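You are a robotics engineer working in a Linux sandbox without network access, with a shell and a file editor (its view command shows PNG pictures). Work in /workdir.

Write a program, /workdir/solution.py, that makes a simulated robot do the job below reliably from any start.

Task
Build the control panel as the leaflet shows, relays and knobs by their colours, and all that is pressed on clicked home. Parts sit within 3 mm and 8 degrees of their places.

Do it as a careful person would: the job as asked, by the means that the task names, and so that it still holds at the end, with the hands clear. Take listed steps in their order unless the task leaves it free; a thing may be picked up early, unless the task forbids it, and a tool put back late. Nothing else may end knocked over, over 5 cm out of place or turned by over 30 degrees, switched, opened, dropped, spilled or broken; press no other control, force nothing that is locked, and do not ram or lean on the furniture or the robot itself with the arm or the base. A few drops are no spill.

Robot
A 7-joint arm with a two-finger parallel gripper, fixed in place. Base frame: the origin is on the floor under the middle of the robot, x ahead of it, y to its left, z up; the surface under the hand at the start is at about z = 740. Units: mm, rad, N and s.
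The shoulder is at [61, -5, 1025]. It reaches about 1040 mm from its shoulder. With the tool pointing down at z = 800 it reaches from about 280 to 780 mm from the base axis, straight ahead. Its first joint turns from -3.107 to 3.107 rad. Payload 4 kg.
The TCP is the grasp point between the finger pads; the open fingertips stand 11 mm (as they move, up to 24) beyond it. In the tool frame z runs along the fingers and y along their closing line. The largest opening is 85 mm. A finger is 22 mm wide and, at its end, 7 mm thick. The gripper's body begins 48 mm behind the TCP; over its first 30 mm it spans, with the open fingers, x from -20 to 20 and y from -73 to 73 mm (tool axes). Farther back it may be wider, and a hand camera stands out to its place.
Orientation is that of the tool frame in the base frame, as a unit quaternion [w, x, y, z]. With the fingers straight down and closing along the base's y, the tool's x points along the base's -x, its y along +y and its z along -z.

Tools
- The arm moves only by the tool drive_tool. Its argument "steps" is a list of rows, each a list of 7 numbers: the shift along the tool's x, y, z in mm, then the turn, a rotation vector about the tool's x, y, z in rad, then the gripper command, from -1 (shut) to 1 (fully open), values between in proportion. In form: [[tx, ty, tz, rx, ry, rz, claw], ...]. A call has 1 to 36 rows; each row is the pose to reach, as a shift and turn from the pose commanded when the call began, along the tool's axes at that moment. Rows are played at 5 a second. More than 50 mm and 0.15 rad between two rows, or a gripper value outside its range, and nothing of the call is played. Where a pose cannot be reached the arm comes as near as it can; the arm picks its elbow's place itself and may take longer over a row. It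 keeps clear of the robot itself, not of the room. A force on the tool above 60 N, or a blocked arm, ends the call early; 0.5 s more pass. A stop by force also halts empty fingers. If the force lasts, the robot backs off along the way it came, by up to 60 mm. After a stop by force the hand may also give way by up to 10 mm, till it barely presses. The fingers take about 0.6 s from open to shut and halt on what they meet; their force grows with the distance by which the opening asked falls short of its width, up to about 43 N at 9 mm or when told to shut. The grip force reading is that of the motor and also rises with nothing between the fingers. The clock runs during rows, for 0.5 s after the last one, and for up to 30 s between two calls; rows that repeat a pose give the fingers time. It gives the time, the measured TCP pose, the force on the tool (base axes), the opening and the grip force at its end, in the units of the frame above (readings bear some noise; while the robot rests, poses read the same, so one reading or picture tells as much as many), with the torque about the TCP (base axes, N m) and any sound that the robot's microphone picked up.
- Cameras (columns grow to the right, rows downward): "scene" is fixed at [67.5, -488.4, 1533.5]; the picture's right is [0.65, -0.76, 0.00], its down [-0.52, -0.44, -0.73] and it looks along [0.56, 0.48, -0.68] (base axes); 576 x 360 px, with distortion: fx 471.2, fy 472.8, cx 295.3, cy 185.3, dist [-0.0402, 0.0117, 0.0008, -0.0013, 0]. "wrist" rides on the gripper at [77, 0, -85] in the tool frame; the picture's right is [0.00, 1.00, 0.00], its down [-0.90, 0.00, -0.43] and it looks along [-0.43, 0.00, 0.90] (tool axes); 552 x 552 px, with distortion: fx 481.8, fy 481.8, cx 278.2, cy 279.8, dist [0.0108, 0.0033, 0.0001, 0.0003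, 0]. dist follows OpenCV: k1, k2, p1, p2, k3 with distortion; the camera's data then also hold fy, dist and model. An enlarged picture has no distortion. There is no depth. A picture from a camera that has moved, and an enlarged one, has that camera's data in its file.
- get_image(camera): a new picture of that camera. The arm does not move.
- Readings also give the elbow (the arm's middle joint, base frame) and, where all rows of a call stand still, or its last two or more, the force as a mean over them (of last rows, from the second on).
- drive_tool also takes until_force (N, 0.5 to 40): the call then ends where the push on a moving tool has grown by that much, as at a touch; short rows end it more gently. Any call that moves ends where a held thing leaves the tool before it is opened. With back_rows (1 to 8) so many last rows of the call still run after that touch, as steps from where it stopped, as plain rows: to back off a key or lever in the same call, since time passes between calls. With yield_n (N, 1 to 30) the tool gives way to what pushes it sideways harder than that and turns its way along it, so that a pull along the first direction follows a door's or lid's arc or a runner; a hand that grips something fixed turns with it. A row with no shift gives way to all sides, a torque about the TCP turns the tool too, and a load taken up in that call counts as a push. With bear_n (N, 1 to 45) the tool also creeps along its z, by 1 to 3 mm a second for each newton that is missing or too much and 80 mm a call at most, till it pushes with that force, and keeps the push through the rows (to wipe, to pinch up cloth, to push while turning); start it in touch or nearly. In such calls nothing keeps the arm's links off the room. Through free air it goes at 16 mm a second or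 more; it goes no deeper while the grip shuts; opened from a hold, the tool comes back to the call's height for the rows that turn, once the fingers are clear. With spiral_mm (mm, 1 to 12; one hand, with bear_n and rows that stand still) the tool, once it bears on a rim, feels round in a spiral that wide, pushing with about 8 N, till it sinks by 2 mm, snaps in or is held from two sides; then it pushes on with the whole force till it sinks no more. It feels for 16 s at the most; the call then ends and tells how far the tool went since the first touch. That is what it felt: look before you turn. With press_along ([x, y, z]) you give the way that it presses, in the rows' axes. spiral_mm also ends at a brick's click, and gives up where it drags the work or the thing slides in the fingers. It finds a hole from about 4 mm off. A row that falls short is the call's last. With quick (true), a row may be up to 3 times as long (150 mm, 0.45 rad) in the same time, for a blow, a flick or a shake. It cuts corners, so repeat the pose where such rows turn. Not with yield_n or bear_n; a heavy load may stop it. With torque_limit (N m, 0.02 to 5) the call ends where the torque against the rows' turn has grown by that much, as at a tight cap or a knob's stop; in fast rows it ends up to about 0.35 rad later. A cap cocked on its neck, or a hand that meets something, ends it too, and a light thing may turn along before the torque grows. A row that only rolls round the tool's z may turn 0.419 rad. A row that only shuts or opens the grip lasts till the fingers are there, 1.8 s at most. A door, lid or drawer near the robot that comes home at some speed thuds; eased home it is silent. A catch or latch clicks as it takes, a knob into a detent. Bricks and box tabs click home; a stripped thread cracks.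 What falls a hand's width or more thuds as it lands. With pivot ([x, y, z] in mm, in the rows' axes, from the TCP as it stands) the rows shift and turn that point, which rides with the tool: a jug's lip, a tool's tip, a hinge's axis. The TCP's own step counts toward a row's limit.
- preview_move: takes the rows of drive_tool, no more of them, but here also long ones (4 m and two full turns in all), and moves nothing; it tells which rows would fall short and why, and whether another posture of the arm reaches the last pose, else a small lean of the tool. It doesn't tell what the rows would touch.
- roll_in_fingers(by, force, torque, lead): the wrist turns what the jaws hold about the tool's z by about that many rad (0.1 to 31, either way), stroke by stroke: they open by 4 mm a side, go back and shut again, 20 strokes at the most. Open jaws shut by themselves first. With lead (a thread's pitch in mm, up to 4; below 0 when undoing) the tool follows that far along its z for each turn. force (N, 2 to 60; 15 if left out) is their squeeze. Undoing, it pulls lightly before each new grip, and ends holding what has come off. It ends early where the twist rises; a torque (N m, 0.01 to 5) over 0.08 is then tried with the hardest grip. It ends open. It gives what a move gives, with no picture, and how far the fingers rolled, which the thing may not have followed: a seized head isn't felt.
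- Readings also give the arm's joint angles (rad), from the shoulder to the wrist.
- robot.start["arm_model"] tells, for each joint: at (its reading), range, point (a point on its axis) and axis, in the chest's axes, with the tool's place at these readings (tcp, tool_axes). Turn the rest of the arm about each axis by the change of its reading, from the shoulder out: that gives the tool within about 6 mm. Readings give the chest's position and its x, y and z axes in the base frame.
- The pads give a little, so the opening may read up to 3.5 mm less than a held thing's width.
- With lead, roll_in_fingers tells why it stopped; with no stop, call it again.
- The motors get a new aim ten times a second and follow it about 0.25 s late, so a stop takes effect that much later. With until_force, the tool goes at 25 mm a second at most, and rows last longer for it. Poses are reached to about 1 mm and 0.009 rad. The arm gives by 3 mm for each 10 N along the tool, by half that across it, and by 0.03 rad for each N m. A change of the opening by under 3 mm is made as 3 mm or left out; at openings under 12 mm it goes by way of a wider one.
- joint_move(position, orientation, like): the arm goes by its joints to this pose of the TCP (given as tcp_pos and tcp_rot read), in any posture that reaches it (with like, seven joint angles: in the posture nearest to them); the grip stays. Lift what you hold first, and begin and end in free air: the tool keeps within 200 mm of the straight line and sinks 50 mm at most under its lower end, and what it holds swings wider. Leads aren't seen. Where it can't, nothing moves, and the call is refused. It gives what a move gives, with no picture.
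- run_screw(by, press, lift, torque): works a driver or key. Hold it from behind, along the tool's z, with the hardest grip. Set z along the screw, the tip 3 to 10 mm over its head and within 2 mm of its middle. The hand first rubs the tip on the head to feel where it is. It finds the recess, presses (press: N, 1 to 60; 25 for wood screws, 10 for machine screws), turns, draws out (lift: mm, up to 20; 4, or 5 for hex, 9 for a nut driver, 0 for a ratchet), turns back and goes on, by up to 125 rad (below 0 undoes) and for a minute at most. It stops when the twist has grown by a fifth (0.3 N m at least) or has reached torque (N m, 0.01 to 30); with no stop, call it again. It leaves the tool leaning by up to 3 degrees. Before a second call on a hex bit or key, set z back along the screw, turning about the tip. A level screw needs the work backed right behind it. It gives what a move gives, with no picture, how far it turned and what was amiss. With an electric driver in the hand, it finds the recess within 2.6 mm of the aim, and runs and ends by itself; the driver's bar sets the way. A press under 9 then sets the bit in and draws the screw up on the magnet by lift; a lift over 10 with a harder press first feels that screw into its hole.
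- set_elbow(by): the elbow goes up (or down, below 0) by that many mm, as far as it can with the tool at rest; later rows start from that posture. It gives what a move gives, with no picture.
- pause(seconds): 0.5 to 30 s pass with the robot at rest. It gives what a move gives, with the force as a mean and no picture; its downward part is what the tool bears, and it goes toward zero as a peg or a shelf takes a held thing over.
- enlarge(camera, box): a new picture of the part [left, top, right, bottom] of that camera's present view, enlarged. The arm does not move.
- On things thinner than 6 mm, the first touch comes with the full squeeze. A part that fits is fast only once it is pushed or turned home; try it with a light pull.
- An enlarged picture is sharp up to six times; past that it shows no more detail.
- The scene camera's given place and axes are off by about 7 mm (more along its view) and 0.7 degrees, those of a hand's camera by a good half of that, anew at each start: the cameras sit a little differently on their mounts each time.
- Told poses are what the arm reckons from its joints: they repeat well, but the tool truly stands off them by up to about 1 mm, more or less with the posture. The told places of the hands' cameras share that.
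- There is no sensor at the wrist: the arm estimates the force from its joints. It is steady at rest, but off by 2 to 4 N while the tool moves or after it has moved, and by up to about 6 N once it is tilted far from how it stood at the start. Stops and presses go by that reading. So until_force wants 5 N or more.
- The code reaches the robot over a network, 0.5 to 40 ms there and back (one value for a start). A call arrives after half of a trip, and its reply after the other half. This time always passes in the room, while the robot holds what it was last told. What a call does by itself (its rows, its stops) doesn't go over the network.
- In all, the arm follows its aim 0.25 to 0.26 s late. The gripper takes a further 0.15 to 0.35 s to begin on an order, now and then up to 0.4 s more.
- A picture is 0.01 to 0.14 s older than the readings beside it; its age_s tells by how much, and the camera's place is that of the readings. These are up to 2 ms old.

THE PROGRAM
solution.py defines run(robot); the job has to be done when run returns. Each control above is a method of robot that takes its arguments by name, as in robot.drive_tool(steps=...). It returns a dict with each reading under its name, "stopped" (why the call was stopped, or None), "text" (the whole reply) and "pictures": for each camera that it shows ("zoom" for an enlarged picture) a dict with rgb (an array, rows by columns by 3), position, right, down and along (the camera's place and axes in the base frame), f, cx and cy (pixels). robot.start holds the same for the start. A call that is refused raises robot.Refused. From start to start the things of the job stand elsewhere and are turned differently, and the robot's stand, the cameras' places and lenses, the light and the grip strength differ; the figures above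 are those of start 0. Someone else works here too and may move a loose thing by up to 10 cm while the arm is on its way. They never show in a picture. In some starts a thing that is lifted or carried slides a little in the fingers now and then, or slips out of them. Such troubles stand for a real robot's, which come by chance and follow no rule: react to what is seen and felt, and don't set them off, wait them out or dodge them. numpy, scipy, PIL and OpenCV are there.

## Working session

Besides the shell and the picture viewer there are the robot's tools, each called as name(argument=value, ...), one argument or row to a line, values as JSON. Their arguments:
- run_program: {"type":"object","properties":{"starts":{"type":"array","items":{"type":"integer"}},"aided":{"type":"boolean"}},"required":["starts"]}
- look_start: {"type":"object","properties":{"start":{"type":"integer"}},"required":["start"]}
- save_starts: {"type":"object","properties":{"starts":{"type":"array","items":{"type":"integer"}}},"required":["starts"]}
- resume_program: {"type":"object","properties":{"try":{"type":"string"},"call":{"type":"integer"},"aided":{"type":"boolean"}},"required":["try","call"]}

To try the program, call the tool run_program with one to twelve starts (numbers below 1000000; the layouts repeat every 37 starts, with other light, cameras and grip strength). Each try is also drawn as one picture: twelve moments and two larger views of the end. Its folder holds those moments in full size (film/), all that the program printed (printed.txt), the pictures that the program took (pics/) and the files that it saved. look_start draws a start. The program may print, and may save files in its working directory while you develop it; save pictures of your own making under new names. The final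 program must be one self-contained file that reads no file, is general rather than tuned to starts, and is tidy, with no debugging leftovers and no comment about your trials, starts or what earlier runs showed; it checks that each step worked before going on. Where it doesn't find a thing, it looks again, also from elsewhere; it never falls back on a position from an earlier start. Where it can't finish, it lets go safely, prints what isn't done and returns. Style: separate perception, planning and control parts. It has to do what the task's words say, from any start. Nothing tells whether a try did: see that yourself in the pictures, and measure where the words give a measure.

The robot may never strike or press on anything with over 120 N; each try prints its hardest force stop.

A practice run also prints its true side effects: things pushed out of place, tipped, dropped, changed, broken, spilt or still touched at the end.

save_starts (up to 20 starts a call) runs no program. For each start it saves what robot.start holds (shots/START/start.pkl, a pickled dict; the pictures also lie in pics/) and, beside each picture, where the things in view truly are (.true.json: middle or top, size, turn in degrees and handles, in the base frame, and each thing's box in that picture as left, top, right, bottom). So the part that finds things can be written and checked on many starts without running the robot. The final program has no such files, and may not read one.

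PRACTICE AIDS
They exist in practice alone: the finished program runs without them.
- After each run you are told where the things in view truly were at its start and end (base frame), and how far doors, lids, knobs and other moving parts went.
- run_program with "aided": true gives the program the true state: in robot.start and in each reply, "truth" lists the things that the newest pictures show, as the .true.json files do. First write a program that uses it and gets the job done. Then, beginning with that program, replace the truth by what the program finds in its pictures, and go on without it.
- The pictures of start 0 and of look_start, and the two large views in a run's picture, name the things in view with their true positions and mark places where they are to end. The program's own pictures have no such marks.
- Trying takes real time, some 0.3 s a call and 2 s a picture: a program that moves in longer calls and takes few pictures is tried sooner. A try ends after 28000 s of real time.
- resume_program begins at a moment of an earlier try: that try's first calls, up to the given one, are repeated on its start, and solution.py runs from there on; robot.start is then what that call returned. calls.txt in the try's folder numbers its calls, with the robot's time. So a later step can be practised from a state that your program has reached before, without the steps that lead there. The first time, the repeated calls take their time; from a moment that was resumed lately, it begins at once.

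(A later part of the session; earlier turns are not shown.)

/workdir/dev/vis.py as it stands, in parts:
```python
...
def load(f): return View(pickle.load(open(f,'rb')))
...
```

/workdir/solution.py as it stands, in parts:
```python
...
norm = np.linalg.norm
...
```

View /tmp/o.png

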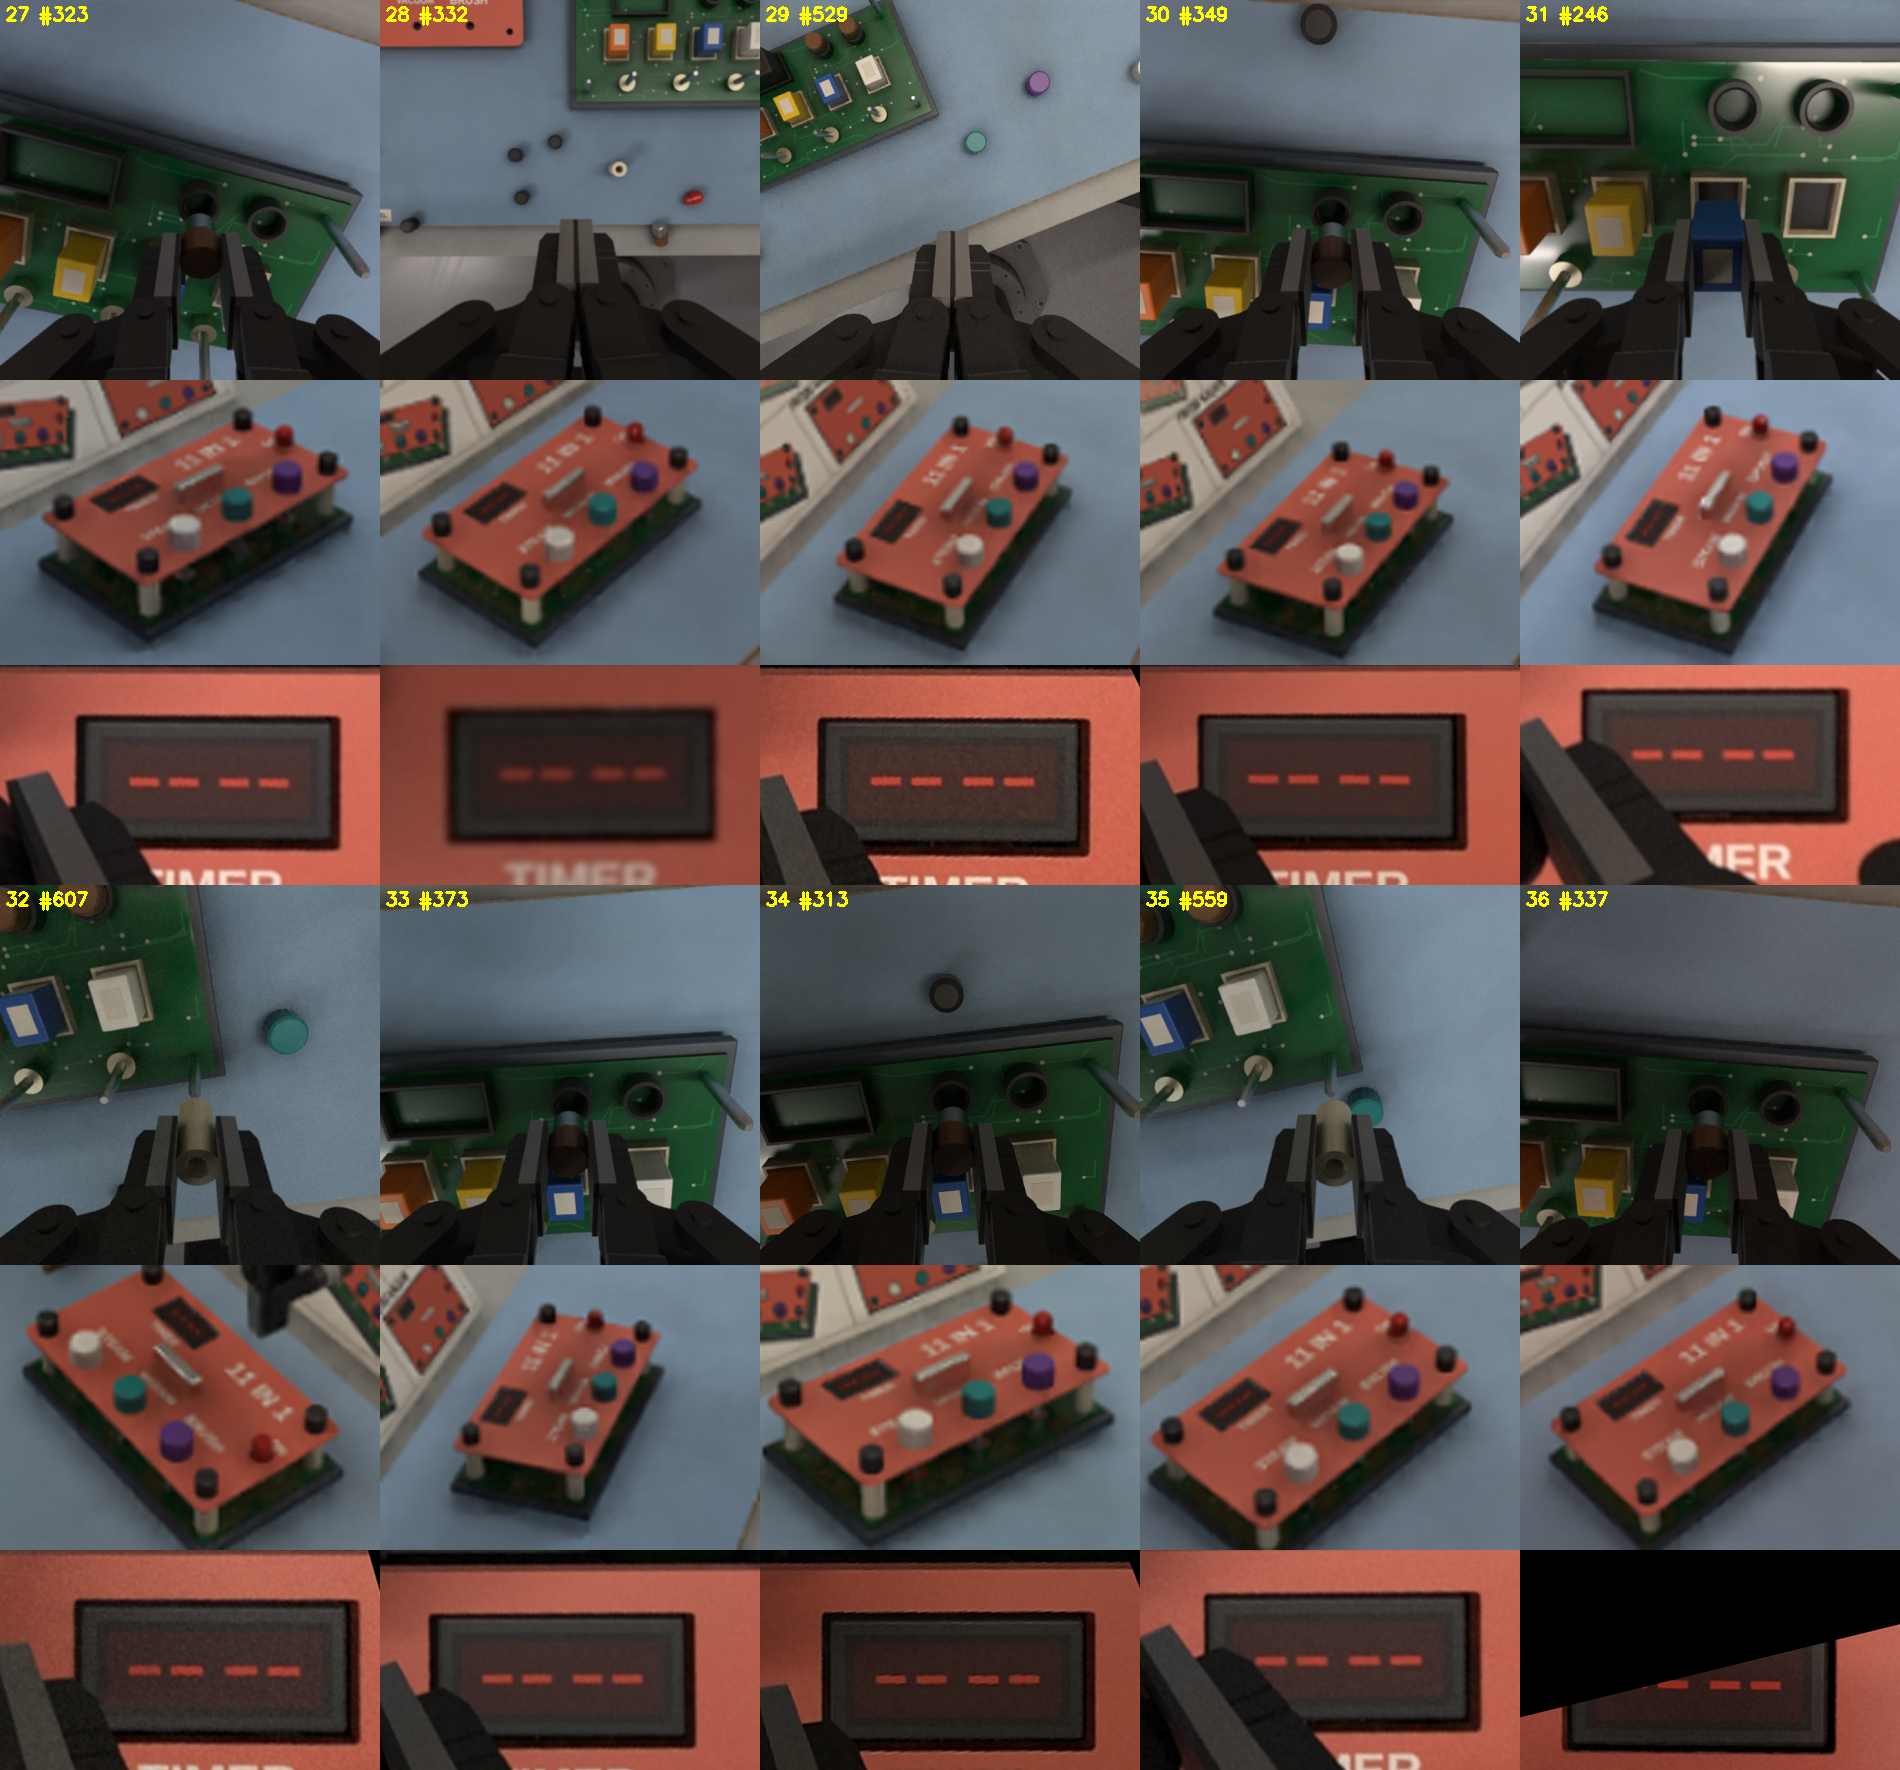

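```bash
cd /workdir && cat > /tmp/m2.py <<'E'
import glob,cv2,numpy as np,json
C={27:(583,107),28:(583,7),29:(583,7),30:(683,107),31:(583,107),32:(633,57),33:(633,57),34:(533,7),35:(483,57),36:(583,107)}
seats=[(-6,y,34) for y in (66,22,-22,-66)]+[(40,-28,31.5),(40,-64,31.5)]+[(x,y,35) for x in (46,-50) for y in (96,-96)]
rows=[]
for s,c in C.items():
    fs=sorted(glob.glob(f'runs/036_start{s}/pics/*_zoom.png'),key=lambda f:int(f.split('/')[-1].split('_')[0]))
    J=[json.load(open(f[:-3]+'json')) for f in fs]; row=[]
    for p in seats:
        p=np.array(p)+[*c,750]; off=[]
        for j in J:
            L=(p-j['position'])@np.array([j['right'],j['down'],j['along']]).T
            u=L[:2]/L[2]*j['f']+[j['cx'],j['cy']]; off.append(np.linalg.norm(u-276)*L[2]/j['f']+1000*(not 120<L[2]<205))
        k=[i for i,o in enumerate(off) if o<min(off)+3][-1]
        im=cv2.resize(cv2.imread(fs[k])[76:476,76:476],(170,170),interpolation=cv2.INTER_AREA); row.append(cv2.convertScaleAbs(im,alpha=1.5))
    cv2.putText(row[0],str(s),(3,16),0,.55,(0,255,255),2); rows.append(np.hstack(row))
cv2.imwrite('/tmp/o.png',np.vstack(rows))
E
python /tmp/m2.py; md5sum solution.py runs/036_start27/solution.py
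```

```text
e75aba1090da517f77c27131d80a4fbb  solution.py
e75aba1090da517f77c27131d80a4fbb  runs/036_start27/solution.py
```

View /tmp/o.png

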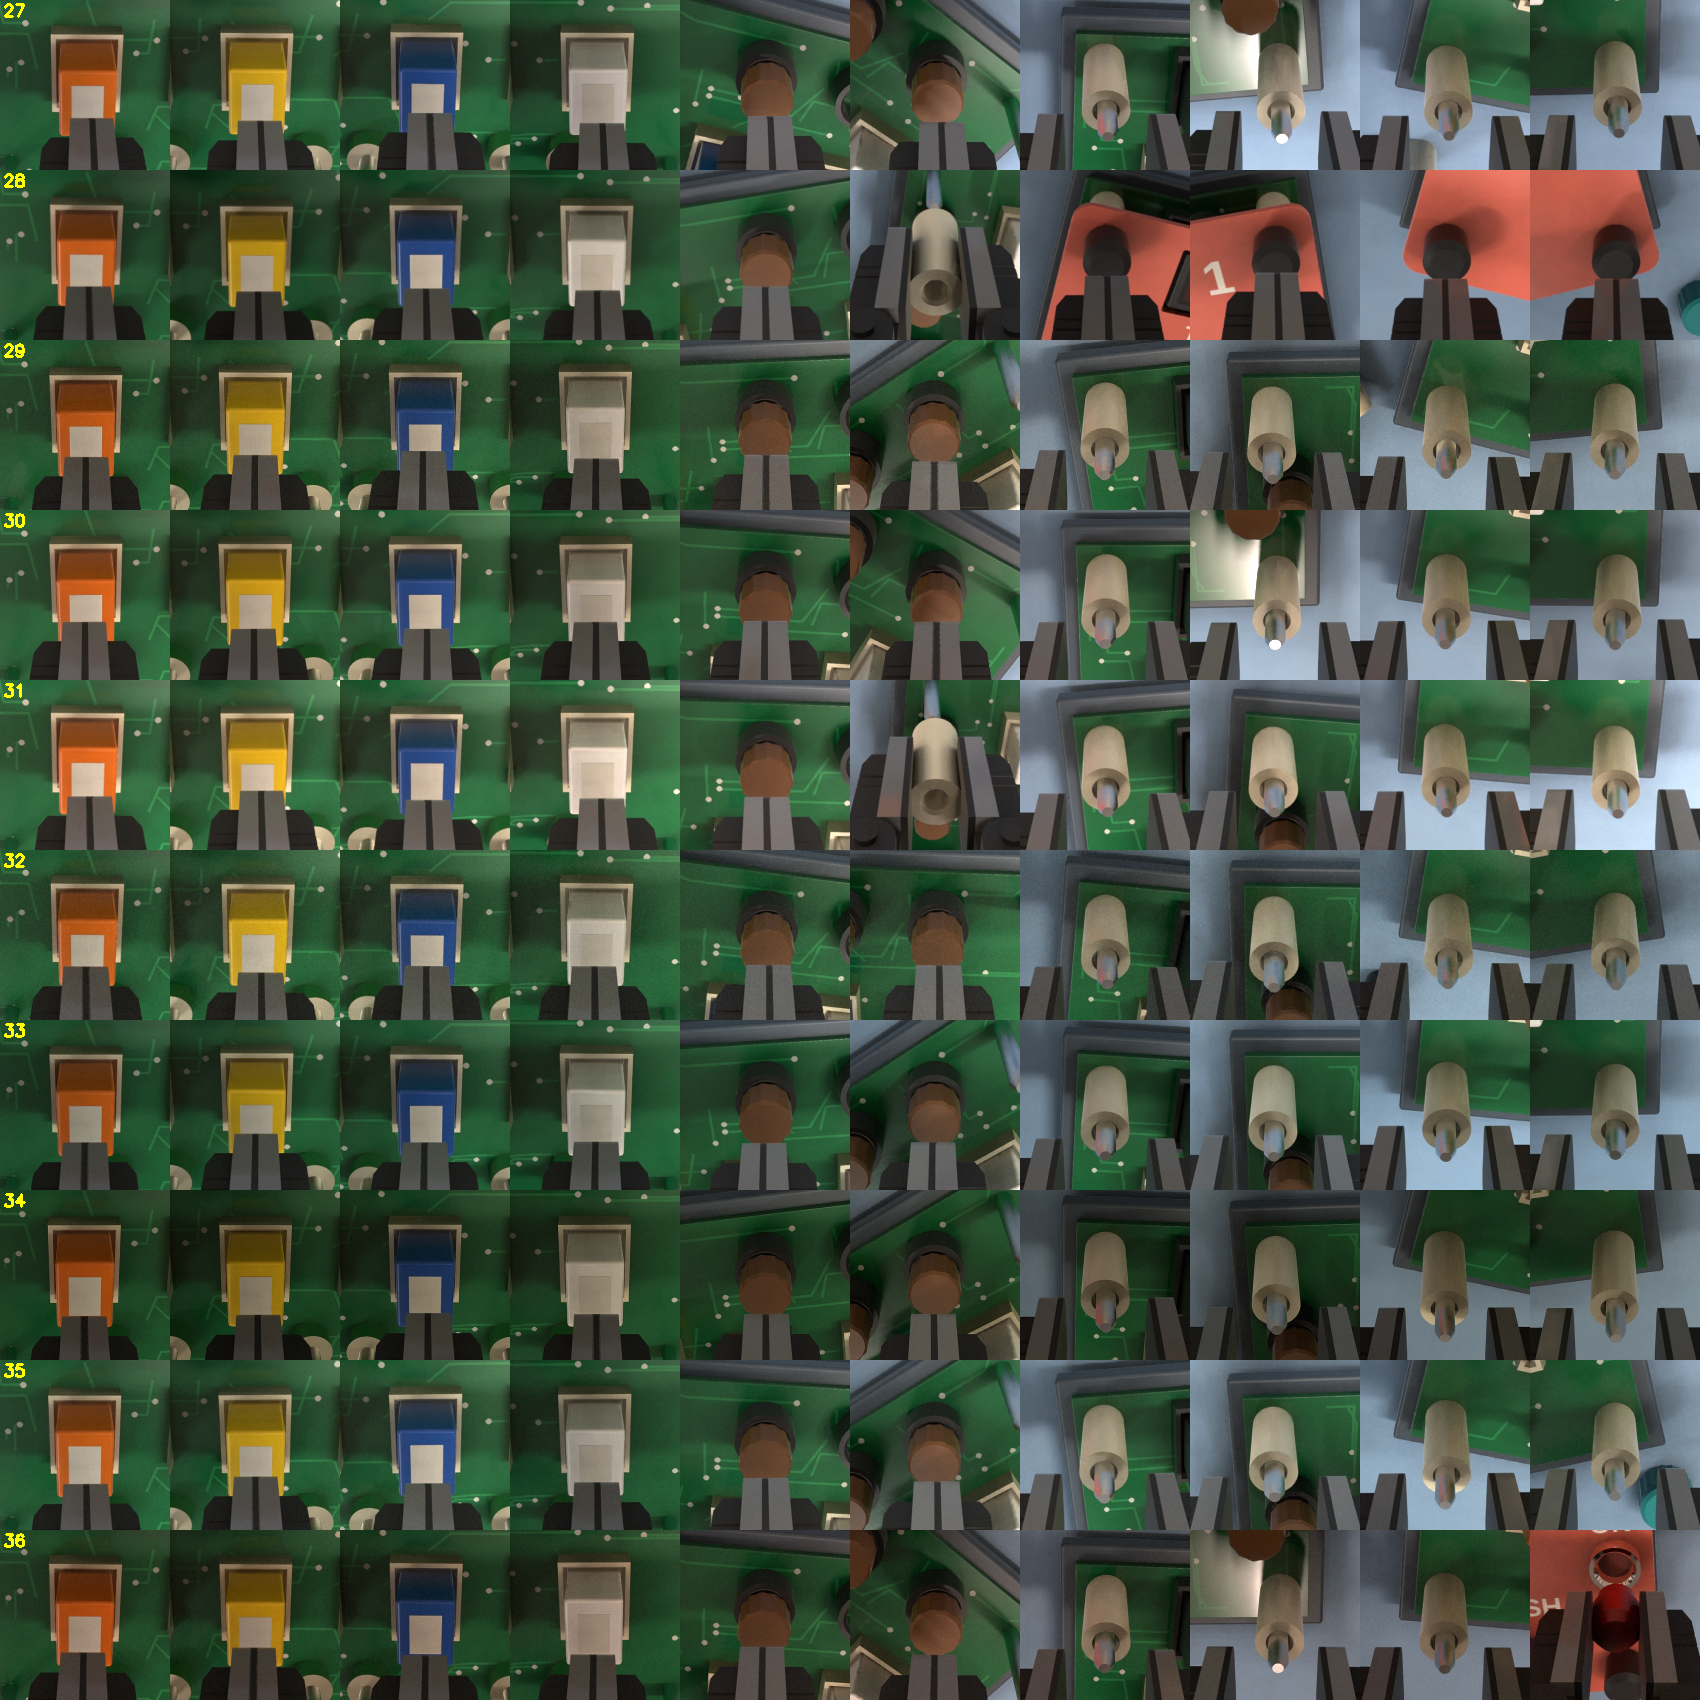

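```bash
cd /workdir && sed -e 's/^for s,c in C.items():/for s,c in [(s,C[s]) for s in (28,31,36)]:/' -e 's/if o<min(off)+3\]\[-1\]/if o<min(off)+7][0]/' /tmp/m2.py > /tmp/m3.py && python /tmp/m3.py
```

```text
(no output)
```

View /tmp/o.png

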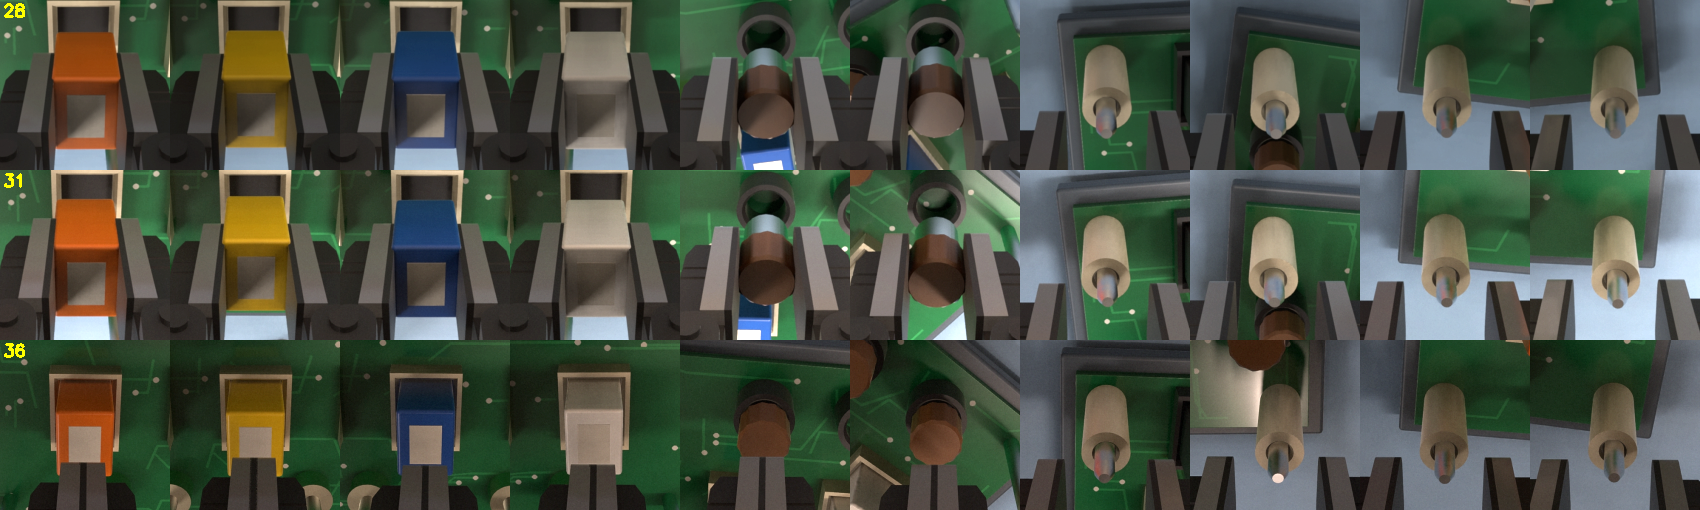

